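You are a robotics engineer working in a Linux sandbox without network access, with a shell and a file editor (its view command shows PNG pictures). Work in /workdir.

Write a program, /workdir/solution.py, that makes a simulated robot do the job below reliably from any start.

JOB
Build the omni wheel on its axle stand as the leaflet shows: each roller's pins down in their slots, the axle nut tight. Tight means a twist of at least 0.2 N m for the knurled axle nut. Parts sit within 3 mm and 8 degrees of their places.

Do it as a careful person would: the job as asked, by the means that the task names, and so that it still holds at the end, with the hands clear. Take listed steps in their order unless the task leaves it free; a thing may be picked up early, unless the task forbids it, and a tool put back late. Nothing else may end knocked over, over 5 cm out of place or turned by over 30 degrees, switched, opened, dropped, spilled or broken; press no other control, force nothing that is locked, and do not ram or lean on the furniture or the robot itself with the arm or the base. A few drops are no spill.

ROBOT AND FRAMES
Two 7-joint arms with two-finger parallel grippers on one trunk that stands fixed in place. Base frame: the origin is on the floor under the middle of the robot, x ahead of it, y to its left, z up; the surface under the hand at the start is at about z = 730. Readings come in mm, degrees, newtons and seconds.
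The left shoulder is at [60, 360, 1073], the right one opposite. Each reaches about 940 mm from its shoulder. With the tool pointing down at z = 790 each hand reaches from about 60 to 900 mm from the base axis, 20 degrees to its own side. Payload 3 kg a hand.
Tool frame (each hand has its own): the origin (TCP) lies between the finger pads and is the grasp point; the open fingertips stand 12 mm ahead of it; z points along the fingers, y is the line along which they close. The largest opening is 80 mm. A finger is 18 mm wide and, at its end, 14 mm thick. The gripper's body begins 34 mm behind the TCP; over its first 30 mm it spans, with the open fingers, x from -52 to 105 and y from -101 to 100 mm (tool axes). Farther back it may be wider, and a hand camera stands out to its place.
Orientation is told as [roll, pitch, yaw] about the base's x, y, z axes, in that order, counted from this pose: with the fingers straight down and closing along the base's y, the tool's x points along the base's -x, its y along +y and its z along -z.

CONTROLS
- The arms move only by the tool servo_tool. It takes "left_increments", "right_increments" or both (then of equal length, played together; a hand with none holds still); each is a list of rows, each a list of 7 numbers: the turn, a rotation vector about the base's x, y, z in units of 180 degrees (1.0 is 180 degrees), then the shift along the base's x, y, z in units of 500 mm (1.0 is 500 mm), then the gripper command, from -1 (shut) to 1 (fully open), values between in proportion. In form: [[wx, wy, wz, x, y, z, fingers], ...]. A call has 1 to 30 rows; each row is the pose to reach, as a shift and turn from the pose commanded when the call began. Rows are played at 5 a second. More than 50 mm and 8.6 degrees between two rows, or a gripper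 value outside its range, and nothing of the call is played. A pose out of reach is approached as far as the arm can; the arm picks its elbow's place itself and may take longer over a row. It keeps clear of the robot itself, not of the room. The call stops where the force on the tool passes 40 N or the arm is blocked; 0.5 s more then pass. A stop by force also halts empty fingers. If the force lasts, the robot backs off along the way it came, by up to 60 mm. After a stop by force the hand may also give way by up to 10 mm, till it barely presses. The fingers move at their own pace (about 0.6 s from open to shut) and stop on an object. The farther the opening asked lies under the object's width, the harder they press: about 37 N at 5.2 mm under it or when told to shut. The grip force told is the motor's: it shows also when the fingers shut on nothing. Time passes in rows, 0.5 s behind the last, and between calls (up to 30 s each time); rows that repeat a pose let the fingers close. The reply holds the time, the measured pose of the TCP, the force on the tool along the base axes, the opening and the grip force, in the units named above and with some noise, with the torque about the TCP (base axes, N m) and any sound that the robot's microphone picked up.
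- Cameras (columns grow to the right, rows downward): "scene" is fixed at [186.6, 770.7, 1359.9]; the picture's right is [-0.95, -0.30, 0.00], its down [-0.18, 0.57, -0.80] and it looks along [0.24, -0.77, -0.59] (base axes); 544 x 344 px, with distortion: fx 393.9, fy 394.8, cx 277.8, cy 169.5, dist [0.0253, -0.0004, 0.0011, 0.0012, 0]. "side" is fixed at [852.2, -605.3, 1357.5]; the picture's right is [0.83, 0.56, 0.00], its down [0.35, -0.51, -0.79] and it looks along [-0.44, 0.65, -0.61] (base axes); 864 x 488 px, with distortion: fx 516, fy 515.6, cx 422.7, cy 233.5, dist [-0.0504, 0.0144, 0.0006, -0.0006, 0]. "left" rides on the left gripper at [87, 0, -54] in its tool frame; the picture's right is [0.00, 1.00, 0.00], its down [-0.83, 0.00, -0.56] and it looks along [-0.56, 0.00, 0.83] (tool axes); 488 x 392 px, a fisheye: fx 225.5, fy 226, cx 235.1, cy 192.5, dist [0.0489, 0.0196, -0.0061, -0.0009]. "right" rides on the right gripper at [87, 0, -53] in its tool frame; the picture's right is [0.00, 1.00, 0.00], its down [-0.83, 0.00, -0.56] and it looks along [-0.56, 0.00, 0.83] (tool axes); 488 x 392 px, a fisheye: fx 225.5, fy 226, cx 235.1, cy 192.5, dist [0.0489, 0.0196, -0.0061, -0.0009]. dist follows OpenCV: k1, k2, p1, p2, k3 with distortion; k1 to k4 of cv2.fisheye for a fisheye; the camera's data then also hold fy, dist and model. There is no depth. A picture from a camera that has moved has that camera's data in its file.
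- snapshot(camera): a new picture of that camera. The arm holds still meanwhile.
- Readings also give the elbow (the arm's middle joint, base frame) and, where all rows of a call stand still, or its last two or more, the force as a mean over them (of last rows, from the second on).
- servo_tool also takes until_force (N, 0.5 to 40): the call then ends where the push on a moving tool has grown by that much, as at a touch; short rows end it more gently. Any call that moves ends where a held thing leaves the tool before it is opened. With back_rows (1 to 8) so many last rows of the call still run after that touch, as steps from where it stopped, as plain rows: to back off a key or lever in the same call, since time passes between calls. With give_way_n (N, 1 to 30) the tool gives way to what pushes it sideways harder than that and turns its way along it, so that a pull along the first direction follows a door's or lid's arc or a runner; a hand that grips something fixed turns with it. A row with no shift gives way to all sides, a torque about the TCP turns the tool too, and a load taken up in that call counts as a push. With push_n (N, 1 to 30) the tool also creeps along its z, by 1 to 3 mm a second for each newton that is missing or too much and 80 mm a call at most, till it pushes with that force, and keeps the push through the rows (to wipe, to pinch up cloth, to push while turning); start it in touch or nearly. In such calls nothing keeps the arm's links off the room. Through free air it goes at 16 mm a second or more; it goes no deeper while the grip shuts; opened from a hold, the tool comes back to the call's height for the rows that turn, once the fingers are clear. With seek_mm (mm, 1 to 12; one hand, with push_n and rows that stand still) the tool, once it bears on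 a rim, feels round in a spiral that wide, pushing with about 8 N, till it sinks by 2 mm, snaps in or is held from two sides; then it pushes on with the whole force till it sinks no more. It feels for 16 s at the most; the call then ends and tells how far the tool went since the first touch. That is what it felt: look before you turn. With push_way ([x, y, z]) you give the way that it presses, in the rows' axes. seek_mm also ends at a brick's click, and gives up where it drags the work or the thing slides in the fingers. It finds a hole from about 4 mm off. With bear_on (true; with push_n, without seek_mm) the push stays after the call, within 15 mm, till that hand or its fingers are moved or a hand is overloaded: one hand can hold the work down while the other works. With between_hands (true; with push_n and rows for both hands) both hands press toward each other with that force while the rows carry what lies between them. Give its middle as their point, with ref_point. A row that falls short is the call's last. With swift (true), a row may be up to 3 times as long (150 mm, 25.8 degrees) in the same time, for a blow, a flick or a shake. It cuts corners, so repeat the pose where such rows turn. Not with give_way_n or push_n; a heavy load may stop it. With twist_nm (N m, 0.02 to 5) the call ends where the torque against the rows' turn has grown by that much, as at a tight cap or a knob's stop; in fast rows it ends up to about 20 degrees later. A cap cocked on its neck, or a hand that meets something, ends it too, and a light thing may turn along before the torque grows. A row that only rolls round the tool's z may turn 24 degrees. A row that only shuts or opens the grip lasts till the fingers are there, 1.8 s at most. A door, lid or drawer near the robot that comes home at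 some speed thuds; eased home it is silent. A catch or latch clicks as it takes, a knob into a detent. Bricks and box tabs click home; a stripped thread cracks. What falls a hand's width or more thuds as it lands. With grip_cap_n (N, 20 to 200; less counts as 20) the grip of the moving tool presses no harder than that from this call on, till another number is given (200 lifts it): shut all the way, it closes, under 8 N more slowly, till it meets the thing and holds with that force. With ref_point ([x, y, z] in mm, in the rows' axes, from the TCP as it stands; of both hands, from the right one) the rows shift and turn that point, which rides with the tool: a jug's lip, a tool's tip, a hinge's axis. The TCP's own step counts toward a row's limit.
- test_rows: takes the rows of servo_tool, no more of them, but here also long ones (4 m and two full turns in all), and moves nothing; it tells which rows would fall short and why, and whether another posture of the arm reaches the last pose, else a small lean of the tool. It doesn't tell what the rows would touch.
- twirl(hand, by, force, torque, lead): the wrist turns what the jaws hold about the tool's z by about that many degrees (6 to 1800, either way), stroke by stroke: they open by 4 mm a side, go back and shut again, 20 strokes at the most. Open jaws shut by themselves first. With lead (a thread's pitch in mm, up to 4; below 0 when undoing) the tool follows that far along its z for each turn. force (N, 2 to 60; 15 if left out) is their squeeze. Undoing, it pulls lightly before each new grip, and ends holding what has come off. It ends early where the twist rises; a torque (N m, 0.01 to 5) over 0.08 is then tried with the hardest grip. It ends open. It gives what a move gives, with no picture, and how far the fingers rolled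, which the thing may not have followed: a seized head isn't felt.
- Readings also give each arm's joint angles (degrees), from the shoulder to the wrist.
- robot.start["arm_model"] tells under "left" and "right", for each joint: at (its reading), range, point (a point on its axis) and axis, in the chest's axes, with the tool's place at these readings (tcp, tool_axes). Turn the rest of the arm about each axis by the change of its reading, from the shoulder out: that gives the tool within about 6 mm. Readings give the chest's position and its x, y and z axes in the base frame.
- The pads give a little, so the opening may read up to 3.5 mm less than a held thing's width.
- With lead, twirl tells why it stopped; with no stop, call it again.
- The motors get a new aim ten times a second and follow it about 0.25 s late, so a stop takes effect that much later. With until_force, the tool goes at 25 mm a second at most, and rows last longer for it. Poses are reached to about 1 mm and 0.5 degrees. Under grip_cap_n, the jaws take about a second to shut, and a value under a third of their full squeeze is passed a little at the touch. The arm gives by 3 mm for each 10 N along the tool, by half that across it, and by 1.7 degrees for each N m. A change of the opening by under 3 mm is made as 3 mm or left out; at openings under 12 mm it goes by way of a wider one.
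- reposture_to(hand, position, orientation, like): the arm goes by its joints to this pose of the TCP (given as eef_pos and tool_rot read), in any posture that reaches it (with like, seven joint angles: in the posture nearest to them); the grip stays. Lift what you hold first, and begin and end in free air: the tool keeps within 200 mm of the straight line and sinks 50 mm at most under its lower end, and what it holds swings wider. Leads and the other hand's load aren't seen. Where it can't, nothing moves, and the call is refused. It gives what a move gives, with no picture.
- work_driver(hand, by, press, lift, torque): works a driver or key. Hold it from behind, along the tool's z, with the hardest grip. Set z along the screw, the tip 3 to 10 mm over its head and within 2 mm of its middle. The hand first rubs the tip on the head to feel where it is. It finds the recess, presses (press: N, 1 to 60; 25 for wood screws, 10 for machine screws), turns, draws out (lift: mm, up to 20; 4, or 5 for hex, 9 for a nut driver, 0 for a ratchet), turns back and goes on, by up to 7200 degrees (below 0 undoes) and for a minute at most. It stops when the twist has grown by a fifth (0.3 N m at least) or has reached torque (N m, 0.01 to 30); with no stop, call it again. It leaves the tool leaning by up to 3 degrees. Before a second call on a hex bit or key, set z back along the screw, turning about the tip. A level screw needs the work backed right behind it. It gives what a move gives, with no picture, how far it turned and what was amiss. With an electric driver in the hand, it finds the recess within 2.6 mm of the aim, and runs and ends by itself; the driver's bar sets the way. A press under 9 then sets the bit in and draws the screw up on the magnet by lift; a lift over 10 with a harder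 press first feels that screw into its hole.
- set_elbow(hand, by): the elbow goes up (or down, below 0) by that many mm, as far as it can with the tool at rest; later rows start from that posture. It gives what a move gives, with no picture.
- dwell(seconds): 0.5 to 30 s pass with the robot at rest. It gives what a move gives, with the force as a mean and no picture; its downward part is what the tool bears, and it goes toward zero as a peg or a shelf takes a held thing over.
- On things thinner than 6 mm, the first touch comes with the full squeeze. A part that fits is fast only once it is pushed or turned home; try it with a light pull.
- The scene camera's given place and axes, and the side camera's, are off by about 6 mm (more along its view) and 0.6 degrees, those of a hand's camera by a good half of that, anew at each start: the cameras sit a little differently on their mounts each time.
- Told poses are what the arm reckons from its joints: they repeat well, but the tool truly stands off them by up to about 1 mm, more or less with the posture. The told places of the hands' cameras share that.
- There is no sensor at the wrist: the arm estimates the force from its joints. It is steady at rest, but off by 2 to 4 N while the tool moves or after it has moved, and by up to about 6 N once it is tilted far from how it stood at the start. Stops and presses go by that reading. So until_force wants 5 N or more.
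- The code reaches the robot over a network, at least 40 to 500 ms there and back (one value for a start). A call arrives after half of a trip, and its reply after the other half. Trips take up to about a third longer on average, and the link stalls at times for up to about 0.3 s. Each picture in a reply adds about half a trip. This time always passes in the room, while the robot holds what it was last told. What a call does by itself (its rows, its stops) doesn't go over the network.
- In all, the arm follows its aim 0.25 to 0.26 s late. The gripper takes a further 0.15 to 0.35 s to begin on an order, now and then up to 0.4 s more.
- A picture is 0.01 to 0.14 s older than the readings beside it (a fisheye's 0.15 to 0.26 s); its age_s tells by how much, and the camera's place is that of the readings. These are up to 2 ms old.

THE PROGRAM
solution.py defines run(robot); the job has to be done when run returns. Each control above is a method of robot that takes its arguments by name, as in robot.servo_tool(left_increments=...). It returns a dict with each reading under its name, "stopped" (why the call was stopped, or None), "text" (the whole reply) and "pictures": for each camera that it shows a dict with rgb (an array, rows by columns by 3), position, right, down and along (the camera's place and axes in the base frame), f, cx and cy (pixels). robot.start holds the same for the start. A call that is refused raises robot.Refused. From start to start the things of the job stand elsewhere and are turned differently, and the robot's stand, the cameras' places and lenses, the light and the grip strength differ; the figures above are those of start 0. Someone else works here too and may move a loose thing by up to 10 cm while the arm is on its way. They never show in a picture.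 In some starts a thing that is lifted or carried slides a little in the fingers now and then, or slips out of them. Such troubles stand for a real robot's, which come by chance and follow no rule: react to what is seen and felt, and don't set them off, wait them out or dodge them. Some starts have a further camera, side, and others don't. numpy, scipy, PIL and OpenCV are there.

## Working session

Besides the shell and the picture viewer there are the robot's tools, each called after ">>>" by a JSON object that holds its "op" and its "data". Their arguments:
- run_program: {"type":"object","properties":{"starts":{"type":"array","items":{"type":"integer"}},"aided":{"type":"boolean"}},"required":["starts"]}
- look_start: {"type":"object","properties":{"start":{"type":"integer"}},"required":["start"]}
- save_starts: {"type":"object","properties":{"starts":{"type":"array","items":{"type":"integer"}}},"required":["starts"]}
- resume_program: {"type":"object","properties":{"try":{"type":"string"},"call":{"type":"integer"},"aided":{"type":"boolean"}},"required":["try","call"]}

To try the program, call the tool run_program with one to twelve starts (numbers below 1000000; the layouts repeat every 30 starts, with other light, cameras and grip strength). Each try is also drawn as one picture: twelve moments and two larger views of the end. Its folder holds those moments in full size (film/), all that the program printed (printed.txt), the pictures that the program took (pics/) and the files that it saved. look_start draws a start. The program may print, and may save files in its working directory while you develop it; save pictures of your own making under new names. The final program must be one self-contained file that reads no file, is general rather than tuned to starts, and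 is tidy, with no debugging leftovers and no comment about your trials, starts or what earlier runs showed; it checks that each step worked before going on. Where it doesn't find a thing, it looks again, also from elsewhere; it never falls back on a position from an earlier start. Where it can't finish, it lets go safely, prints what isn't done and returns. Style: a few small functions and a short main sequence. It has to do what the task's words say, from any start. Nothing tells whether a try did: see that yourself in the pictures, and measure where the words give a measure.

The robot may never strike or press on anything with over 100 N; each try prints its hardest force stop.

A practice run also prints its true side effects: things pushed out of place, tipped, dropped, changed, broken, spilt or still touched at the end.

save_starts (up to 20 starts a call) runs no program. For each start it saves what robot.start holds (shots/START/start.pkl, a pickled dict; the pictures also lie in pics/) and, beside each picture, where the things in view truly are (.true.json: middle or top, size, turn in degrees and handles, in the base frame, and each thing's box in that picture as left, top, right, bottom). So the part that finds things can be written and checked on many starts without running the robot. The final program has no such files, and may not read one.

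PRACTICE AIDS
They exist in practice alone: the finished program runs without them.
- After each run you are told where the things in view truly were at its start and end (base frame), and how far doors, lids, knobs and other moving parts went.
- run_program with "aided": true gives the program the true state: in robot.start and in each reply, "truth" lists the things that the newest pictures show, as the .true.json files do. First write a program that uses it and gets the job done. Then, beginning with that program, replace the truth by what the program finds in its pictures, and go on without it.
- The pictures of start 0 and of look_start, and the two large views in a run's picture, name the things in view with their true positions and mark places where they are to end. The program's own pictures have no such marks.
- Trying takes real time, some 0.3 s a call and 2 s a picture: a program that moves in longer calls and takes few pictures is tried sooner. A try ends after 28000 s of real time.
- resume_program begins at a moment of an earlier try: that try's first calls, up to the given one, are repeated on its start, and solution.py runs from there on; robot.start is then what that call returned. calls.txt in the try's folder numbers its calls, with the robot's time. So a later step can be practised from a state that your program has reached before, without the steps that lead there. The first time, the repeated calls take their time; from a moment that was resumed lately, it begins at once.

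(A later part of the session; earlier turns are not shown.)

```bash
cd /workdir && wc -l src/*.py && cat src/e_arm.py src/f_bench.py
```

```text
   98 src/a_geom.py
  158 src/b_shapes.py
  122 src/c_view.py
   81 src/d_search.py
  149 src/e_arm.py
  171 src/f_bench.py
  294 src/g_work.py
   43 src/x_log.py
 1116 total
# ---------------------------------------------------------------- the arms

class Arm:
    """One arm: aim is its commanded pose, at its measured one, and load lies at grip in the hand."""

    def __init__(self, robot, name):
        self.robot, self.name, self.side = robot, name, 1 if name == "left" else -1
        self.mount, self.load, self.grip = np.eye(4), None, None
        self.read(robot.start)
        self.aim, self.opening = self.at, OPEN

    def read(self, reply):
        roll, pitch, yaw = reply[self.name + "_tool_rot"]
        self.at = pose(reply[self.name + "_eef_pos"], yaw, pitch, roll)
        self.gap, self.joints = reply[self.name + "_finger_gap"], reply[self.name + "_joint angles"]
        self.push = reply[self.name + "_ft_force"][2]
        if self.load:
            self.load.T = self.at @ self.grip

    def outward(self, T):
        """From the shoulder to where the hand meets the arm."""
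        return backed(T, 210)[:3, 3] - (60, 360 * self.side, 1073)

    def stretch(self, T):
        """The distance from the shoulder to the wrist, which sits beside the hand's axis."""
        x, y, z = self.outward(T) @ T[:3, :3]
        return np.hypot(np.hypot(x, y) - 88, z)

    def ease(self, T):
        """How far a pose lies within the arm's range, and clear of the other shoulder."""
        across = apart(backed(T, 210), pose((60, -360 * self.side, 0))) - 215
        return min((self.stretch(T) - NEAR) / 2, FAR - self.stretch(T), across)

    def within(self, T):
        """T, shifted level into the arm's range if need be."""
        return nudged(T, unit(self.outward(T) * (1, 1, 0)) * (np.clip(self.stretch(T), NEAR, FAR) - self.stretch(T)))

    def mid_yaw(self, T):
        return heading(self.outward(T)) - 45 * self.side

    def angles(self, T):
        """Yaw, pitch and roll, the yaw counted as the wrist can turn."""
        roll, pitch, yaw = Rotation.from_matrix(T[:3, :3]).as_euler("xyz", degrees=True)
        return np.array([self.mid_yaw(T) + wrap(yaw - self.mid_yaw(T)), pitch, roll])

    def wound(self, T):
        """How far the wrist is turned from its middle."""
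        return self.angles(T)[0] - self.mid_yaw(T)

    def play(self, poses, **options):
        """Plays poses through the servo; tells why it was stopped."""
        for k in range(0, len(poses), 22):
            steps = [between(self.aim, T) for T in poses[k:k + 22]]
            rows = [np.r_[step[3:] / 180, step[:3] / 500, self.opening / 40 - 1].tolist() for step in steps]
            reply = self.robot.servo_tool(**{self.name + "_increments": rows}, **options)
            self.read(reply)
            short = "out of reach" in reply["text"]
            self.aim = self.at if reply["stopped"] or short else poses[k:k + 22][-1]
            if self.load and self.gap < 8:
                self.load.T, self.load = pose((*self.at[:2, 3], BOARD + self.load.part.rest)), None
                raise Mishap("it slipped out of the fingers")
            if short:
                raise Mishap("the hand can't get there")
            if reply["stopped"]:
                return reply["stopped"]

    def move(self, *goals, speed=180.0):
        """Goes straight from goal to goal at speed (mm/s)."""
        marks, poses = [np.r_[T[:3, 3], self.angles(T)] for T in (self.aim, *goals)], []
        for a, b in zip(marks, marks[1:]):
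            n = int(max(norm((b - a)[:3]) * 5 / speed, abs(b - a)[3:].sum() / 8)) + 1
            poses += [self.within(pose(v[:3], *v[3:])) for v in np.linspace(a, b, n + 1)[1:]]
            poses.append(poses[-1])
        stopped = self.play(poses)
        if stopped:
            raise Mishap(stopped)

    def travel(self, T):
        """Goes up, across over everything on the board, and down to T."""
        if not self.opening and not self.load:
            self.fingers(OPEN)
        start, end = (raised(P, max(0, CLEAR - P[2, 3])) for P in (self.aim, T))
        self.move(start, end, T, speed=100 if self.load else 180)
        for _ in range(3):
            if abs(self.joints[2]) > 30:
                self.read(self.robot.set_elbow(hand=self.name, by=200))
                dbg('   elbow', np.round(self.joints).astype(int), between(self.aim, self.at).round(1))

    def settle(self, T):
        """Goes to a pose nearby and works off what is left of the error."""
        self.move(T, speed=60)
        for _ in range(4):
            error = between(self.at, T)
            if norm(error[:3]) < 0.4 and norm(error[3:]) < 0.6:
                break
            self.move(nudged(self.aim, 0.7 * error[:3], 0.7 * error[3:]))
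        if norm(between(self.at, T)) > 3:
            raise Mishap("the hand can't get there")
        self.aim = T

    def lower(self, T):
        """Feels its way down to T in short steps; tells how far short of it the hand was held up."""
        start, way, push = self.aim, between(self.aim, T), min(self.push, 6)
        for share in np.linspace(0, 1, int(norm(way[:3]) / 3.6) + 2)[1:]:
            self.move(nudged(start, share * way[:3], share * way[3:]), speed=20)
            dbg('   step', round(self.at[2, 3] - self.aim[2, 3], 1), round(self.push - push, 1), round(self.aim[2, 3] - T[2, 3], 1))
            if self.at[2, 3] - self.aim[2, 3] > 1.8 and self.push - push > 6:
                break
        return self.at[2, 3] - T[2, 3]

    def reaches(self, T, height):
        """Comes down on T from that height; tells whether the hand got there."""
        self.settle(backed(T, height))
        left = self.lower(T)
        dbg(' lower' if self.load else ' reach', round(left, 1), F())
        return left < 2.3

    def screw(self, by, twist, shift):
        """Turns clockwise along the thread, with a further shift; tells whether that much twist stopped it."""
        shift, turn = np.subtract(shift, (0, 0, LEAD * by / 360)), -by * self.aim[:3, 2]
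        poses = [nudged(self.aim, share * shift, share * turn) for share in np.linspace(0, 1, int(by / 8) + 2)[1:]]
        stopped = self.play(poses, twist_nm=twist)
        if stopped and "torque" not in stopped:
            raise Mishap(stopped)
        return bool(stopped)

    def fingers(self, opening):
        self.opening = opening
        if opening:
            self.load = None
        self.move(self.aim)

    def tangled(self):
        return abs(self.joints[2]) > 60

    def park(self):
        """Goes aside, and there brings the elbow back up if it has wandered."""
        self.travel(pose((420, 620 * self.side, 1060)))
        if self.tangled():
            dbg('untangle', self.joints)
            self.read(self.robot.reposture_to(hand=self.name, position=self.aim[:3, 3].tolist(),
                                              orientation=[0, 0, 0], like=[-36, -20, 0, 140, 0, 60, -36]))
            self.aim = self.at

    def look(self):
        picture = self.robot.snapshot(camera=self.name)["pictures"][self.name]
        return View(picture, self.at, self.gap, self.mount, [(self.load.part, self.load.T)] if self.load else [])


# ---------------------------------------------------------------- what lies where

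SWEEPS = [(0, 540, 1010), (1, 540, 1010), (0, 420, 940), (1, 420, 940)]     # arm, x and z of a row of looks


def hand_points(H, opening=OPEN):
    """Points on the undersides of the fingers, the hand's body and its camera."""
    rows = [((-9, 0, 9), opening / 2 + np.array([0, 5, 10, 14]), -TIP), ((-9, 9), [opening / 2 + 22], 10),
            (range(-32, 33, 8), range(5, 102, 8), 34), (range(-105, 53, 12), (0, 15, 30), 38.5)]
    return carry(H, np.array([(x, side * y, z) for xs, ys, z in rows for x in xs for y in ys for side in (-1, 1)]))


class Thing:
    """A part, where it was last seen, whether that is known closely, and the grips tried on it."""

    def __init__(self, part, T, sure=False):
        self.part, self.T, self.sure, self.tried = part, T, sure, []


class Bench:
    """The arms, the loose things, and the wheel as far as it is built."""

    def __init__(self, robot):
        self.arms = [Arm(robot, "left"), Arm(robot, "right")]
        self.arm, self.board, self.stand = self.arms[1], None, None
        self.things, self.built = [], [(STAND, pose())]

    def use(self, arm):
        """One arm works at a time; the other waits aside."""
        if arm is not self.arm and not self.arm.load:
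            self.arm.park()
            self.arm = arm
        return self.arm

    def use_at(self, T):
        return self.use(max(self.arms, key=lambda arm: min(arm.ease(pose(T[:3, 3])), 40) + (arm is self.arm)))

    def wheel(self):
        return [(part, self.stand.T @ seat) for part, seat in self.built]

    def top(self):
        """The uppermost plate, or the bare stand, and its seat."""
        return [(part, seat) for part, seat in self.built if not part.rolls][-1]

    def others(self, thing):
        """Everything but thing, as parts and poses."""
        loose = [(other.part, other.T) for other in self.things if other not in (thing, self.stand, self.arm.load)]
        return loose + (self.wheel() if self.stand not in (None, thing) else [])

    def screens(self, thing, T):
        """What may hide some of a thing at T; for the stand, some of its uppermost plate."""
        if thing is self.stand:
            return [(part, T @ seat) for part, seat in self.built if part is not self.top()[0]]
        return [(part, place) for part, place in self.others(thing) if apart(place, T) < 90]

    def room(self, points, thing=None, board=True):
        """How far the points stay from everything but thing; a gap above a thing counts tenfold."""
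        gaps = [10 * (points[:, 2].min() - TABLE)]
        for part, T in [(MAT, self.board)] * board + self.others(thing):
            x, *half, rounding, top = part.bulk
            p = carry(inv(T), points)
            beside = norm(np.maximum(abs(abs(p[:, :2]) - (x, 0)) - half, 0), axis=1) - rounding
            gaps.append(np.maximum(beside, 10 * (p[:, 2] - top)).min())
        return min(gaps)

    def cost(self, arm, H, thing, opening=OPEN):
        """How awkward a hand pose is: cramped, far out, leaning or near the leaflet; infinite if barred."""
        points = hand_points(H, opening)
        room = self.room(points, thing)
        if room < 2 or arm.ease(H) < 0 or abs(arm.wound(H)) > 145 or tilt(H) > LEANS[1] + 1:
            return np.inf
        return 0.03 * points[:, 0].max() + 0.1 * tilt(H) + 0.02 * abs(arm.wound(H)) - min(room, 20) - min(arm.ease(H), 40) / 3

    def sweep(self, arm, x, z):
        arm, views = self.use(self.arms[arm]), []
        for y in (320, 140, -40, -220):
            arm.travel(pose((x, y * arm.side, z), 0, 20))
            views.append(arm.look())
        return views

    def candidates(self, views, part, thing=None, height=0.0):
        """Where on and round the board the views show the part, leaving out what else is known."""
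        yaws = heading(self.board[:, 0]) + np.arange(-1, 2) if part is RACK else None
        found = sightings(views, part, raised(self.board, part.rest + height), (230, 430), 2, yaws)
        known = [place for other, place in self.others(thing) if (other is RACK) == (part is RACK)]
        return [T for T in found if all(apart(T, place) > (90 if part is RACK else 20) for place in known)]

    def circle(self, arm, T, yaws=(-30, 30, 90)):
        """Pictures of a place from several sides, from as near as there is room."""
        middle = pose(T[:3, 3], arm.mid_yaw(pose(T[:3, 3])))
        hands = [middle @ pose(yaw=yaw * arm.side) @ pose((25, 0, 55)) for yaw in yaws]
        if arm.load or apart(T, self.stand.T) < 170:
            hands = [raised(H, max(0, CLEAR - H[2, 3])) for H in hands]
        arm.travel(hands[0])
        views = [arm.look()]
        for H in hands[1:]:
            arm.move(H)
            views.append(arm.look())
        return views


def survey(bench):
    """Finds the board and the rough places of everything on it."""
    wanted = [CARRIER, COVER, DOUBLE, NUT, STAND, RACK, RACK]
    for sweep in SWEEPS:
        views = bench.sweep(*sweep)
        boards = sightings(views, MAT, pose((500, 50, BOARD)), (330, 540), 3, np.arange(-10, 11))
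        bench.things, bench.stand = [], None
        for bench.board, part in product(boards[:1], wanted):
            bench.things += [Thing(part, T) for T in bench.candidates(views, part)[:1]]
        if len(bench.things) == len(wanted):
            bench.stand = bench.things[wanted.index(STAND)]
            return
    raise Failed("not all parts are to be seen")


def calibrate(bench, arm):
    """Learns how the camera sits on the hand from a flat thing seen from three sides."""
    flat = [thing for thing in bench.things if thing.part in (CARRIER, COVER, RACK)]
    for thing in sorted(flat, key=lambda thing: -min(arm.ease(thing.T), apart(thing.T, bench.stand.T) - 100)):
        views = bench.circle(bench.use(arm), thing.T, (-60, 20, 100))
        T = fit_camera(views, thing.part, thing.T)
        dbg('calibrate', arm.name, thing.part.name, S(T), between(pose(), arm.mount).round(2), [round(agreement([view], thing.part, T), 2) for view in views])
        if all(agreement([view], thing.part, T) > 0.55 for view in views):
            return
        arm.mount[:] = pose()
    raise Failed(f"the {arm.name} camera shows no part clearly")


def guesses(bench, thing, part, seat):
    """Where to look: first where the thing was, then wherever new sweeps show something like it."""
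    yield thing.T @ seat
    searched = {arm: [] for arm in bench.arms}
    for sweep in SWEEPS:
        found, before = bench.candidates(bench.sweep(*sweep), part, thing, seat[2, 3]), searched[bench.arm]
        for T in islice((T for T in found if all(apart(T, place) > 30 for place in before)), 3):
            before.append(T)
            yield T


def at_rest(part, T):
    """A measured pose made level if it nearly is, and then put on the surface that it nearly lies on."""
    if tilt(T) > (10 if part.rolls else 2.5):
        return T
    heights = [surface + part.rest for surface in (BOARD, TABLE) if abs(surface + part.rest - T[2, 3]) < 2.5]
    return pose((*T[:2, 3], (heights + [T[2, 3]])[0]), heading(T[:, 0]))


def locate(bench, thing):
    """Measures a thing from close by; the stand is measured by the uppermost plate on it."""
    part, seat = bench.top() if thing is bench.stand else (thing.part, pose())
    for guess in guesses(bench, thing, part, seat):
        views = bench.circle(bench.use_at(guess), guess)
        T, score = best_fit(views, part, guess, bench.screens(thing, guess @ inv(seat)))
        dbg('locate', part.name, views[0].n, S(T), round(score, 2), TR(part, T))
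        if score > (0.36 if part is ROLLER else 0.5):
            T = min((T @ turn @ inv(seat) for turn in part.turns), key=lambda P: norm(between(thing.T, P)))
            thing.T, thing.sure = at_rest(thing.part, T), True
            return
    raise Failed(f"the {thing.part.name} isn't to be found")


def take_stock(bench):
    survey(bench)
    for arm in bench.arms:
        calibrate(bench, arm)
    for rack in [thing for thing in bench.things if thing.part is RACK]:
        locate(bench, rack)
        bench.things += [Thing(ROLLER, rack.T @ pose((0, bed, 11), 90), True) for bed in BEDS]
```

```bash
cd /workdir && cat src/g_work.py src/x_log.py mk.sh
```

```text
# ---------------------------------------------------------------- handling

DETOUR = 50     # the trouble of setting a thing down on the way to its seat
SIDESTEPS = [(0, 0, 0), (1, 0, 4), (-1, 0, -4), (0, 0.8, 8), (0, -0.8, -8), (2, 0, 0), (-2, 0, 0)]     # x, y, yaw


def lean(grip):
    """The hand's pitch that sets a part upright, as far as the table lets it, and what is then missing."""
    needed = -heading(grip[2::-2, 2])
    return np.clip(needed, *LEANS), abs(needed - np.clip(needed, *LEANS))


def nut_grips(T):
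    """Hand poses, leaning every way, that take a nut across its rim however it lies."""
    rim = pose(backed(T, 2.5)[:3, 3], heading(T[:, 2]), tilt(T))
    for turn, pitch in product(NUT.turns, (LEANS[0], -12, 0, 25, LEANS[1])):
        H = uppermost(rim @ turn)
        if tilt(H) < 20:
            yield H @ pose(pitch=pitch) @ pose((-5 * np.sign(pitch) * (tilt(T) > 135), 0, 8))


def grips(thing):
    """Hand poses and openings for taking a thing, each with its trouble."""
    part, T = thing.part, thing.T
    options = [(T @ turn @ backed(part.grip, shy), OPEN, 20 * shy) for turn in part.turns for shy in (0, 1.5)
               if tilt(T) < (15 if part is NUT else 45)]
    if part is ROLLER:
        options += [(T @ turn @ pose((0, 0, 6), 90), 28, 2 * DETOUR) for turn in part.turns]
    if part is NUT:
        options += [(raised(H, shy), OPEN, 2 * DETOUR + lean(inv(H) @ T)[1] + shy ** 2)
                    for H in nut_grips(T) for shy in (0, 2, 4)]
    return options


def plan_pick(bench, thing, seat):
    """Chooses the arm and opening; gives the hand's pose, and whether the thing can go straight to its seat."""
    def cost(option):
        arm, H, opening, trouble = option
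        failures = sum(other is arm and norm(between(before, H)) < 20 for other, before in thing.tried)
        return bench.cost(arm, H, thing, opening) + trouble + 5 * (arm is not bench.arm) + 15 * failures ** 2

    goal = pose((bench.stand.T @ seat)[:3, 3] + (0, 0, 50))
    best = min(((arm, H, opening, trouble + DETOUR * (arm.ease(goal) < 3))
                for H, opening, trouble in grips(thing) for arm in bench.arms), key=cost, default=None)
    if not best or np.isinf(cost(best)):
        raise Mishap("there is no room to take it")
    arm, H, opening, trouble = best
    dbg('plan', thing.part.name, arm.name, S(H), trouble, round(bench.room(hand_points(H, opening), thing), 1))
    thing.tried.append((arm, H))
    bench.use(arm).opening = opening
    return H, trouble < DETOUR


def pick(bench, thing, seat):
    """Takes a thing up; tells whether it can be mounted from this grip."""
    H, direct = plan_pick(bench, thing, seat)
    arm, grip = bench.arm, inv(H) @ thing.T
    arm.travel(backed(H, 18))
    view = arm.look()
    seen, score = refit([view], thing.part, thing.T, SLIDING if thing.part.rolls else NEARBY, bench.screens(thing, thing.T))
    dbg(' pre', view.n, between(thing.T, seen).round(1), round(score, 2))
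    if score < 0.3:
        raise Mishap("it isn't where it was")
    thing.T = seen
    if not any(arm.reaches(seen @ inv(grip) @ pose((x, 0, 0)), 14) for x in (0, 1.2, -1.2)):
        raise Mishap("the fingers don't go down round it")
    arm.fingers(0)
    dbg(' gap', arm.gap, between(arm.aim, arm.at).round(1))
    arm.load, arm.grip = thing, grip
    arm.move(raised(arm.aim, 12), speed=30)
    return direct


def check_load(bench):
    """Measures how the load lies in the fingers; gives the picture."""
    arm = bench.arm
    view, part = arm.look(), arm.load.part
    T, score = refit([view], part, arm.load.T, HELD, bench.wheel())
    dbg(' held', view.n, between(arm.grip, inv(arm.at) @ T).round(1), round(score, 2), arm.gap)
    if score < 0.35:
        raise Mishap("it has shifted in the fingers")
    arm.grip, view.load = inv(arm.at) @ T, [(part, T)]
    return view


def free_spot(bench, seat):
    """A place for the load, clear of everything, in reach also of the arm that is to mount it."""
    def merit(T):
        free = bench.room(raised(T, 0.5)[None, :3, 3], arm.load, board=False) - arm.load.part.bulk[2]
        away = min(apart(T, bench.stand.T), 240)
        return min(free, 50, arm.ease(T), builder.ease(T), away - 90) + away / 10 - apart(T, arm.at) / 100

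    arm, builder = bench.arm, max(bench.arms, key=lambda other: other.ease(bench.stand.T @ seat))
    return max((bench.board @ pose((x, y, 0)) for x in range(-100, 101, 20) for y in range(-260, 261, 20)), key=merit)


def set_aside(bench, seat):
    """Puts the load down on the board, as upright as can be."""
    arm, thing, spot = bench.arm, bench.arm.load, free_spot(bench, seat)
    H = pose(spot[:3, 3], 0, lean(arm.grip)[0])
    H = raised(H, BOARD + 1 - min(thing.part.lowest(H @ arm.grip), hand_points(H)[:, 2].min()))
    H = min((nudged(H, turn=(0, 0, yaw)) for yaw in range(0, 360, 15)), key=lambda H: bench.cost(arm, raised(H, 2), thing))
    dbg('aside', S(H), round(bench.cost(arm, raised(H, 2), thing), 1))
    arm.travel(raised(H, 14))
    arm.lower(H)
    arm.fingers(OPEN)
    arm.move(backed(arm.aim, 25), speed=50)


def track_wheel(bench, view, yaws=(0,)):
    """Corrects the stand's place by the uppermost plate on it; it may have turned by about one of yaws.

    Gives the stand's pose just as this picture has it.
    """
    stand, (top, level) = bench.stand, bench.top()
    spread = (*FLAT[:5], 0.1) if top is STAND else FLAT
    starts = [stand.T @ pose(yaw=yaw) for yaw in yaws]
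    T, score = likeliest(refit([view], top, P @ level, spread, bench.screens(stand, P)) for P in starts)
    dbg(' wheel', (between(inv(view.hand) @ stand.T @ level, inv(view.hand) @ T)).round(1), round(score, 2))
    if score < 0.4:
        raise Mishap("the stand isn't where it was")
    stand.T = slid(stand.T, T @ inv(level))
    return T @ inv(level)


def line_up(bench, seat):
    """Measures the load and the wheel in one picture; gives the hand's pose that seats the load."""
    track_wheel(bench, check_load(bench))
    return bench.stand.T @ seat @ inv(bench.arm.grip)


def insert(bench, seat):
    """Lowers the load into its seat; where it is held up, tries again a little to the side."""
    arm, thing = bench.arm, bench.arm.load
    part = thing.part
    height = 14 if part is ROLLER else 90 - part.lowest(seat)
    hands = [bench.stand.T @ seat @ turn @ inv(arm.grip) for turn in part.turns]
    best = np.argmin([bench.cost(arm, raised(H, 30), thing) - apart(H @ pose((-87, 0, 0)), bench.stand.T) / 10 for H in hands])
    H, seat = hands[best], seat @ part.turns[best]
    arm.travel(backed(H, CLEAR - H[2, 3]))
    H = line_up(bench, seat)
    for x, y, yaw in SIDESTEPS:
        arm.move(backed(H, height), speed=60)
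        H = line_up(bench, seat @ pose(yaw=yaw if part is CARRIER else yaw / 5)) @ pose((x, y, 0))
        short = 0 if part.rolls else max(0, 54 - (inv(bench.stand.T) @ H)[2, 3])    # the palm stays over the axle
        if arm.reaches(backed(H, short - 0.5), height - short):
            return
    raise Mishap("it doesn't go into its seat")


def is_seated(bench, thing, seat):
    x, y, z = (inv(bench.stand.T @ seat) @ thing.T)[:3, 3]
    play, depth, slant = {ROLLER: (1.7, 2, 10), NUT: (2.5, THREAD + 3, 10)}.get(thing.part, (4, 2, 2))
    return np.hypot(x, y) < play and -depth < z < 2 and tilt(thing.T) < slant


def release(bench, seat):
    """Lets go, and checks that the part stays in its seat."""
    arm, thing = bench.arm, bench.arm.load
    arm.fingers(OPEN - 1)
    arm.move(backed(arm.aim, 22), arm.aim @ pose((0, 0, 25), -np.copysign(30, arm.wound(arm.aim))), speed=60)
    view = arm.look()
    if thing.part.rolls:
        track_wheel(bench, view)
        thing.T = fit([view], thing.part, bench.stand.T @ seat, SNUG, (2, 2), bench.wheel())
    else:
        thing.T, _ = refit([view], thing.part, bench.stand.T @ seat, NEARBY, bench.wheel())
    score = agreement([view], thing.part, thing.T, bench.wheel())
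    dbg(' seated', view.n, between(bench.stand.T @ seat, thing.T).round(1), round(score, 2), TR(thing.part, thing.T), np.round(arm.joints).astype(int))
    if score < 0.45 or not is_seated(bench, thing, seat):
        raise Mishap("it doesn't sit in its seat")


def over_nut(arm, nut, height=0.0):
    """The hand's pose at the nut, with the wrist wound back for a stroke."""
    H = nut.T @ NUT.grip
    return H @ pose((0, 0, height), 135 - arm.wound(H))


def regrip_nut(bench, nut):
    """Lets go, winds the wrist back and takes the nut anew; tells how high over the cover it stands."""
    arm = bench.arm
    arm.fingers(OPEN)
    arm.move(over_nut(arm, nut, 4))
    view = arm.look()
    home = track_wheel(bench, view, (0, -15, -30, -45)) @ NUT_HOME
    T, score = likeliest(refit([view], NUT, backed(home, h), THREADED, bench.wheel()) for h in (0, 3, 6, 9))
    height = (inv(home) @ T)[2, 3]
    dbg(' nut', view.n, round(height, 2), round(score, 2), TR(NUT, home), TR(STAND, home))
    if score < 0.45:
        raise Mishap("it isn't on the thread")
    nut.T = backed(bench.stand.T @ NUT_HOME, height)
    arm.settle(over_nut(arm, nut))
    arm.fingers(0)
    return height


def run_down(bench, nut):
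    """Turns the nut in long strokes, keeping the stand in place, till it is nearly down; tells how nearly."""
    place = bench.stand.T
    bench.arm.travel(over_nut(bench.arm, nut, 4))
    for _ in range(14):
        height = regrip_nut(bench, nut)
        if height < 1.3:
            return height
        stopped = bench.arm.screw(min(270, (height - 0.9) * 360 / LEAD), 0.4, between(bench.stand.T, place)[:3] / 2)
        dbg(' stroke', stopped, round(135 - bench.arm.wound(bench.arm.at)), bench.arm.gap, F())
    raise Mishap("it doesn't run down")


def tighten(bench, nut):
    """Turns the nut home, pressing so that the stand keeps its place.

    It is tight when, stroke after stroke, it stops the hand or takes the stand along, or when the
    fingers have turned on well past the end of the thread.
    """
    arm, firm = bench.arm, 0
    height = run_down(bench, nut)
    for _ in range(int((height + 0.7) * 6 / LEAD) + 3):
        before = bench.stand.T
        arm.move(backed(arm.aim, -1.5))
        stopped = arm.screw(60, TWIST, (0, 0, -2.5))
        dbg(' final', stopped, round(135 - arm.wound(arm.at)), arm.gap, F())
        height = regrip_nut(bench, nut)
        dragged = between(bench.stand.T, before)[5] > 8
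        firm = firm + 1 + dragged if stopped or dragged else 0
        if firm >= 3:
            break
    if height > 1.1:
        raise Mishap("it isn't down on the cover")


# ---------------------------------------------------------------- the job

def mount(bench, thing, seat):
    """One go at a step of the leaflet; tells whether the step is now done."""
    if bench.arm.load:
        set_aside(bench, seat)
    for each in (bench.stand, thing):
        if not each.sure:
            locate(bench, each)
    thing.sure = False
    if not is_seated(bench, thing, seat):
        if not pick(bench, thing, seat):
            return False
        insert(bench, seat)
        release(bench, seat)
    if thing.part is NUT:
        tighten(bench, thing)
    bench.things.remove(thing)
    bench.built.append((thing.part, seat))
    return True


def clear_hands(bench):
    if bench.arm.load:
        set_aside(bench, pose())
    bench.arm.park()


def persist(name, action, bench, *arguments):
    """Repeats an action till it has worked."""
    for _ in range(10):
        try:
            if bench.arm.tangled():
                bench.arm.park()
            if action(bench, *arguments) is not False:
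                return
        except Mishap as why:
            print(f"{name}: {why}")
            if bench.stand:
                bench.stand.sure = False
    raise Failed(f"{name} keeps failing")


def build(bench):
    persist("looking round", take_stock, bench)
    for part, seat in STEPS:
        pieces = [thing for thing in bench.things if thing.part is part]
        thing = min(pieces, key=lambda piece: apart(piece.T, bench.stand.T))
        persist(f"mounting the {part.name}", mount, bench, thing, seat)
    print("The wheel is built and its nut is tight.")


def run(robot):
    bench = Bench(robot)
    try:
        try:
            build(bench)
        finally:
            persist("clearing the hands", clear_hands, bench)
    except Failed as why:
        left = [part.name for part, _ in STEPS[len(bench.built) - 1:]]
        print(f"Stopped: {why}. Not mounted: {', '.join(left) or 'nothing'}.")



import pickle,sys,traceback
LOG=[];LAST={}
def S(T):
    e=Rotation.from_matrix(T[:3,:3]).as_euler('xyz',degrees=True)
    return f"[{T[0,3]:.1f} {T[1,3]:.1f} {T[2,3]:.1f} | r{e[0]:.1f} p{e[1]:.1f} y{e[2]:.1f}]"
def dbg(*a):
    LAST.setdefault('log',[]).append(f"{LAST.get('n',0)} "+' '.join(str(x) for x in a))
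_print=print
def print(*a): dbg('!!',*a);_print(*a)
def F():
    r,n=LAST['reply'],LAST['name'];return f"F{r[n+'_ft_force']} Tz {r[n+'_torque'][2]} gf {r[n+'_grasp_force']} t {r['time_s']}"
def TR(part,T):
    c=[t for t in LAST.get('truth') or [] if t['name'].endswith(part.name) and 'centre' in t]
    if not c: return ''
    t=min(c,key=lambda t:norm(np.array(t['centre'])-T[:3,3]));return f"true {t['centre']} y{t['yaw']} t{t['tilt']}"
_read=Arm.read
def _r(self,reply):
    LAST.update(reply=reply,name=self.name,n=LAST.get('n',-2)+1);_read(self,reply)
    x=' '.join(l for l in reply['text'].split('\n') if not l.startswith(('left_','right_','time_s','chest')) and 'joints allow' not in l and 'stops so far' not in l).strip()
    if x and not x.endswith('can: row 1'): dbg('  TEXT',x[:200],S(self.at),self.gap)
    if abs(self.joints[2])>55 and not getattr(self,'warned',0): dbg('  JOINTS',self.name,S(self.at),np.round(self.joints).astype(int))
    self.warned=abs(self.joints[2])>55
Arm.read=_r
def _look(self):
    r=self.robot.snapshot(camera=self.name); LAST.update(truth=r.get('truth'),n=LAST['n']+1)
    load=[(self.load.part,self.load.T)] if self.load else []
    LOG.append(dict(tag=sys._getframe(1).f_code.co_name,pic=r['pictures'][self.name],hand=self.at,gap=self.gap,mount=self.mount,truth=LAST['truth'],load=[(p.name,T) for p,T in load],
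        wheel=[(p.name,T) for p,T in LAST['bench'].wheel()] if LAST['bench'].stand else [],things=[(t.part.name,t.T) for t in LAST['bench'].things],call=LAST['n']))
    v=View(r["pictures"][self.name], self.at, self.gap, self.mount,load);v.n=len(LOG)-1
    return v
Arm.look=_look
_init=Bench.__init__
def _i(self,robot): _init(self,robot);LAST['bench']=self
Bench.__init__=_i
_run=run
def run(robot):
    try: _run(robot)
    except Exception: print(traceback.format_exc()[-700:])
    finally:
        pickle.dump(LOG,open('views.pkl','wb'));open('log.txt','w').write('\n'.join(LAST.get('log',[]))+'\n')
cat src/[a-w]_*.py src/x_log.py $1 > solution.py
```

```bash
cd /workdir && cat src/a_geom.py src/b_shapes.py
```

```text
"""Builds the omni wheel: carrier, four rollers, double carrier, four rollers, cover, nut.

Poses are 4 x 4 matrices in mm. A hand's own frame has z up when the fingers point down, the
fingers closing along y and the camera on the -x side. Every part is measured by fitting the
edges of its model to the pictures of a hand camera, where it lies, in the fingers and in place.
"""
from itertools import islice, product

import cv2
import numpy as np
from numpy.linalg import inv, norm
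from scipy import ndimage
from scipy.spatial.transform import Rotation

TABLE, BOARD = 730.0, 742.0     # heights of the two surfaces
TIP = 12.0                      # the fingertips stand this far under the TCP
CLEAR = 868.0                   # at this height the hand and its load pass over the axle
NEAR, FAR = 222.0, 708.0        # between these distances from its shoulder a wrist works
LEANS = (-25, 48)               # how far a hand can pitch just over the table
OPEN = 39.0                     # the opening that goes round any part and fits into the wheel
LEAD, THREAD = 1.25, 8.3        # the nut's way down in one turn, and in all
TWIST = 0.35                    # N m; the 0.2 that is asked, and what the arm's reading may be off


class Mishap(Exception):
    """Something didn't go as planned; the step may be tried again."""


class Failed(Exception):
    """A step can't be finished."""


# ---------------------------------------------------------------- geometry

def pose(at=(0, 0, 0), yaw=0.0, pitch=0.0, roll=0.0):
    T = np.eye(4)
    T[:3, :3] = Rotation.from_euler("xyz", [roll, pitch, yaw], degrees=True).as_matrix()
    T[:3, 3] = at
    return T


def nudged(T, shift=(0, 0, 0), turn=(0, 0, 0)):
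    """T shifted, and turned about its own origin, in the axes that it is given in."""
    T = T.copy()
    T[:3, :3] = Rotation.from_rotvec(turn, degrees=True).as_matrix() @ T[:3, :3]
    T[:3, 3] += shift
    return T


def raised(T, by):
    return nudged(T, (0, 0, by))


def backed(T, by):
    """T shifted along its own z."""
    return T @ pose((0, 0, by))


def between(A, B):
    """The shift and the turn (degrees) that take A to B, as six numbers."""
    return np.r_[B[:3, 3] - A[:3, 3], Rotation.from_matrix(B[:3, :3] @ A[:3, :3].T).as_rotvec(degrees=True)]


def slid(A, B):
    """A brought to B as far as sliding and turning on a level surface do it."""
    x, y, _, _, _, yaw = between(A, B)
    return nudged(A, (x, y, 0), (0, 0, yaw))


def apart(A, B):
    return norm(A[:2, 3] - B[:2, 3])


def carry(T, points):
    return points @ T[:3, :3].T + T[:3, 3]


def unit(v):
    return v / (norm(v, axis=-1, keepdims=True) + 1e-9)


def heading(v):
    return np.degrees(np.arctan2(v[1], v[0]))


def tilt(T):
    return np.degrees(np.arccos(np.clip(T[2, 2], -1, 1)))


def uppermost(T):
    """T turned about its own y till its z points up as far as it can."""
    return T @ pose(pitch=heading(T[2, 2::-2]))


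def wrap(angle, period=360.0):
    return (angle + period / 2) % period - period / 2


# ---------------------------------------------------------------- models of the parts

def circle(radius, corners=14):
    a = np.linspace(0, 2 * np.pi, max(corners, int(3 * radius)), endpoint=False)
    return radius * np.c_[np.cos(a), np.sin(a)]


def hoop(radius, z, corners=14):
    ring = circle(radius, corners)
    return [((*a, z), (*b, z)) for a, b in zip(ring, np.roll(ring, 1, 0))]


def box(x0, x1, y0, y1):
    return np.array([(x0, y0), (x1, y0), (x1, y1), (x0, y1)], float)


def spokes(yaw, slots=False):
    """A plate's outline: four stepped notches, the first of them towards yaw."""
    side = [(15.5, 10), (28.6, 10), (28.6, 16.75)]
    if slots:
        side += [(37.15, 16.75), (37.15, 22.1), (41.85, 22.1), (41.85, 16.75)]
    a = np.radians(np.linspace(20.1, 69.9, 20))
    quarter = np.vstack([side, 48.72 * np.c_[np.cos(a), np.sin(a)], np.array(side)[::-1, ::-1]])
    return np.vstack([quarter @ pose(yaw=yaw + 90 * k)[:2, :2].T for k in range(4)])


def is_corner(before, point, after):
    return unit(point - before) @ unit(after - point) < 0.8


class Shape:
    """A solid of prisms (outlines, bottom, top) and a turned profile (radius, z), with its edges.

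    A lying shape has the profile's axis along its y.
    """

    def __init__(self, prisms=(), profile=(), bore=0.0, lines=(), lying=False):
        self.layers, self.profile, self.bore, lines = [], np.array(profile, float), bore, list(lines)
        self.lying, self.axes = lying, [0, 2, 1] if lying else [0, 1, 2]
        for rings, bottom, top in prisms:
            mask = np.zeros((1024, 1024), np.uint8)
            cv2.fillPoly(mask, [np.int32((ring * 4 + 512) * 16) for ring in rings], 1, shift=4)
            self.layers.append((mask > 0, bottom, top))
            for ring in rings:
                for before, a, b in zip(np.roll(ring, 1, 0), ring, np.roll(ring, -1, 0)):
                    lines += [((*a, z), (*b, z)) for z in (bottom, top)]
                    if is_corner(before, a, b):
                        lines.append(((*a, bottom), (*a, top)))
        for before, (r, z), after in zip(self.profile, self.profile[1:], self.profile[2:]):
            if is_corner(before, np.array([r, z]), after):
                lines += hoop(r, z)
        points, ways = [], []
        for a, b in np.array(lines, float)[..., self.axes]:
            n = max(1, round(norm(b - a) / 2))
            points += [a + (b - a) * (k + 0.5) / n for k in range(n)]
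            ways += [unit(b - a)] * n
        points, ways = np.array(points), np.array(ways)
        u = unit(np.cross(ways, (1e-4, 0, 1)))
        around = [u * np.cos(a) + np.cross(ways, u) * np.sin(a) for a in np.radians(np.arange(22.5, 360, 45))]
        crease = sum(self.contains(points + 0.9 * way).astype(int) for way in around) != 4
        self.points, self.ways = points[crease], ways[crease]

    def contains(self, points):
        x, y, z = (points[..., k] for k in self.axes)
        inside = np.zeros(z.shape, bool)
        col, row = (np.clip(v * 4 + 512.5, 0, 1023).astype(int) for v in (x, y))
        for mask, bottom, top in self.layers:
            inside |= mask[row, col] & (z > bottom) & (z <= top)
        if len(self.profile):
            inside |= np.hypot(x, y) < np.interp(z, self.profile[:, 1], self.profile[:, 0], 0, 0) - 0.1
        return inside & (np.hypot(x, y) >= self.bore)

    def lowest(self, T):
        cloud = np.mgrid[-50:51, -50:51, -11.25:23].reshape(3, -1).T
        return carry(T, cloud[self.contains(cloud)])[:, 2].min() - 0.5

    def hides(self, points, eye):
        steps = np.geomspace(1.2, 100, 50)[:, None]
        return self.contains(points[:, None] + unit(eye - points)[:, None] * steps).any(1)

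    def edges(self, eye):
        """Points on the creases and silhouettes that are seen from eye, and their directions."""
        points, ways, e = [self.points], [self.ways], eye[self.axes]
        for (r0, z0), (r1, z1) in zip(self.profile, self.profile[1:]):
            if z1 - z0 < 1:
                continue
            slope = (r1 - r0) / (z1 - z0)
            z = np.arange(z0 + 0.5, z1, 1.0)
            r = r0 + slope * (z - z0)
            cos = (r + slope * (e[2] - z)) / (np.hypot(*e[:2]) + 1e-9)
            r, z, cos = (v[abs(cos) < 1] for v in (r, z, cos))
            for side in (-1, 1):
                a = np.radians(heading(e)) + side * np.arccos(cos)
                points.append(np.c_[r * np.cos(a), r * np.sin(a), z][:, self.axes])
                ways.append(np.c_[slope * np.cos(a), slope * np.sin(a), np.ones(len(a))][:, self.axes])
        points, ways = np.vstack(points), np.vstack(ways)
        seen = ~self.hides(points, eye)
        return points[seen], ways[seen]


class Part(Shape):
    """A shape with what is needed to find it, keep clear of it and take it.

    tint: the logarithm of its red and of its blue over its green
    light: the logarithm of how light it is at most, against the light parts of a picture
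    outlines, level: what it looks like from above, and how high over the surface
    period: the turn after which it is the same
    bulk: the room that it takes: two boxes at +-x, by x, their half sides, rounding and top
    grip: the hand's pose when it holds the part for mounting
    rest: the height of its origin over the surface
    """

    def __init__(self, name, tint, outlines, level, period, bulk, grip=None, rest=0.0, light=np.inf, **solid):
        super().__init__(**solid)
        self.name, self.tint, self.light, self.outlines, self.level = name, tint, light, outlines, level
        self.period, self.bulk, self.grip, self.rest = period, bulk, grip, rest
        self.turns, self.rolls = [pose(yaw=yaw) for yaw in range(0, 360, period)], rest > 0


HOLE, SHAFT = box(-6.37, 6.37, -6.37, 6.37), box(-6, 6, -6, 6)
BARREL = np.array([(10.18 - 2.65 * (z / 16) ** 2, z) for z in range(-16, 17, 2)])
BEDS = (-63, -21, 21, 63)       # where the rollers lie along a rack
RAIL_CUTS = [-75, *(bed + side for bed in BEDS for side in (-2.5, 2.5)), 75]
RAILS = [box(x, x + 5, -75, 75) for x in (-21.8, 16.8)]
RAIL_TOPS = [box(x, x + 5, *RAIL_CUTS[k:k + 2]) for x in (-21.8, 16.8) for k in range(0, 10, 2)]

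STAND = Part("axle stand", (0, 0), [circle(42)], 12, 90, (0, 0, 0, 9, 86), prisms=[([SHAFT], 22, 68)],
             profile=[(0, 0), (42, 0), (42, 12), (13.9, 12), (13.9, 22), (4, 22), (4, 86), (0, 86)],
             lines=[((*corner, 68), (*corner * 0.77, 71)) for corner in SHAFT])
CARRIER = Part("roller carrier", (-0.8, 0), [spokes(0), HOLE], 13.9, 90, (0, 0, 0, 49, 13.9), pose((0, 0, 16.9)),
               prisms=[([spokes(0), HOLE], 0, 8.7), ([spokes(0, True), HOLE], 8.7, 13.9)])
DOUBLE = Part("double carrier", (0, -0.04), [spokes(45), HOLE], 20.8, 90, (0, 0, 0, 49, 20.8), pose((0, 0, 22.8), 45),
              prisms=[([spokes(0), HOLE], 0, 6.9), ([spokes(45), HOLE], 6.9, 15.6),
                      ([spokes(45, True), HOLE], 15.6, 20.8)])
COVER = Part("cover", (0.18, -1.0), [spokes(45), HOLE], 6.8, 90, (0, 0, 0, 49, 15.8), pose((0, 0, 20.3), 45),
             prisms=[([spokes(45), HOLE], 0, 6.8), ([circle(14), HOLE], 6.8, 15.8)])
NUT = Part("axle nut", (1.0, -0.15), [circle(12.7)], 8, 15, (0, 0, 0, 13, 12), pose((0, 0, 10)), 7.5,
           profile=[(0, -7.5), (8, -7.5), (8, -2.5), (12.7, -2.5), (12.7, 7.5), (0, 7.5)],
           bore=4.2, lines=hoop(4.2, -7.5, 40) + hoop(4.2, 7.5, 40))
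ROLLER = Part("roller", (0, 0), [np.vstack([BARREL, -BARREL])], 10.1, 180, (0, 0, 8, 10, 10), pose((0, 0, 15.9)), 10.1,
              profile=[(0, -21.5), (1.9, -21.5), (1.9, -16), *BARREL, (1.9, 16), (1.9, 21.5), (0, 21.5)],
              lying=True, light=-0.8)
RACK = Part("roller rack", (0.12, -0.2), RAIL_TOPS, 14, 180, (19.3, 2.5, 75, 0, 14),
            prisms=[(RAILS, 0, 9), (RAIL_TOPS, 9, 14)])
MAT = Part("project board", (-0.2, 0.25), [box(-160, 160, -320, 320)], 0, 180, (0, 160, 320, 0, 0),
           lines=hoop(1, 0))


def rollers(height, yaw):
    return [(ROLLER, pose(yaw=yaw + 90 * k) @ pose((39.5, 0, height))) for k in range(4)]


# The leaflet's steps: each part with its seat in the stand's frame. The nut's is where its thread begins.
NUT_HOME = pose((0, 0, 80))
STEPS = [(CARRIER, pose((0, 0, 22))), *rollers(32.7, 0), (DOUBLE, pose((0, 0, 35.9))), *rollers(53.5, 45),
         (COVER, pose((0, 0, 56.7))), (NUT, raised(NUT_HOME, THREAD))]
```

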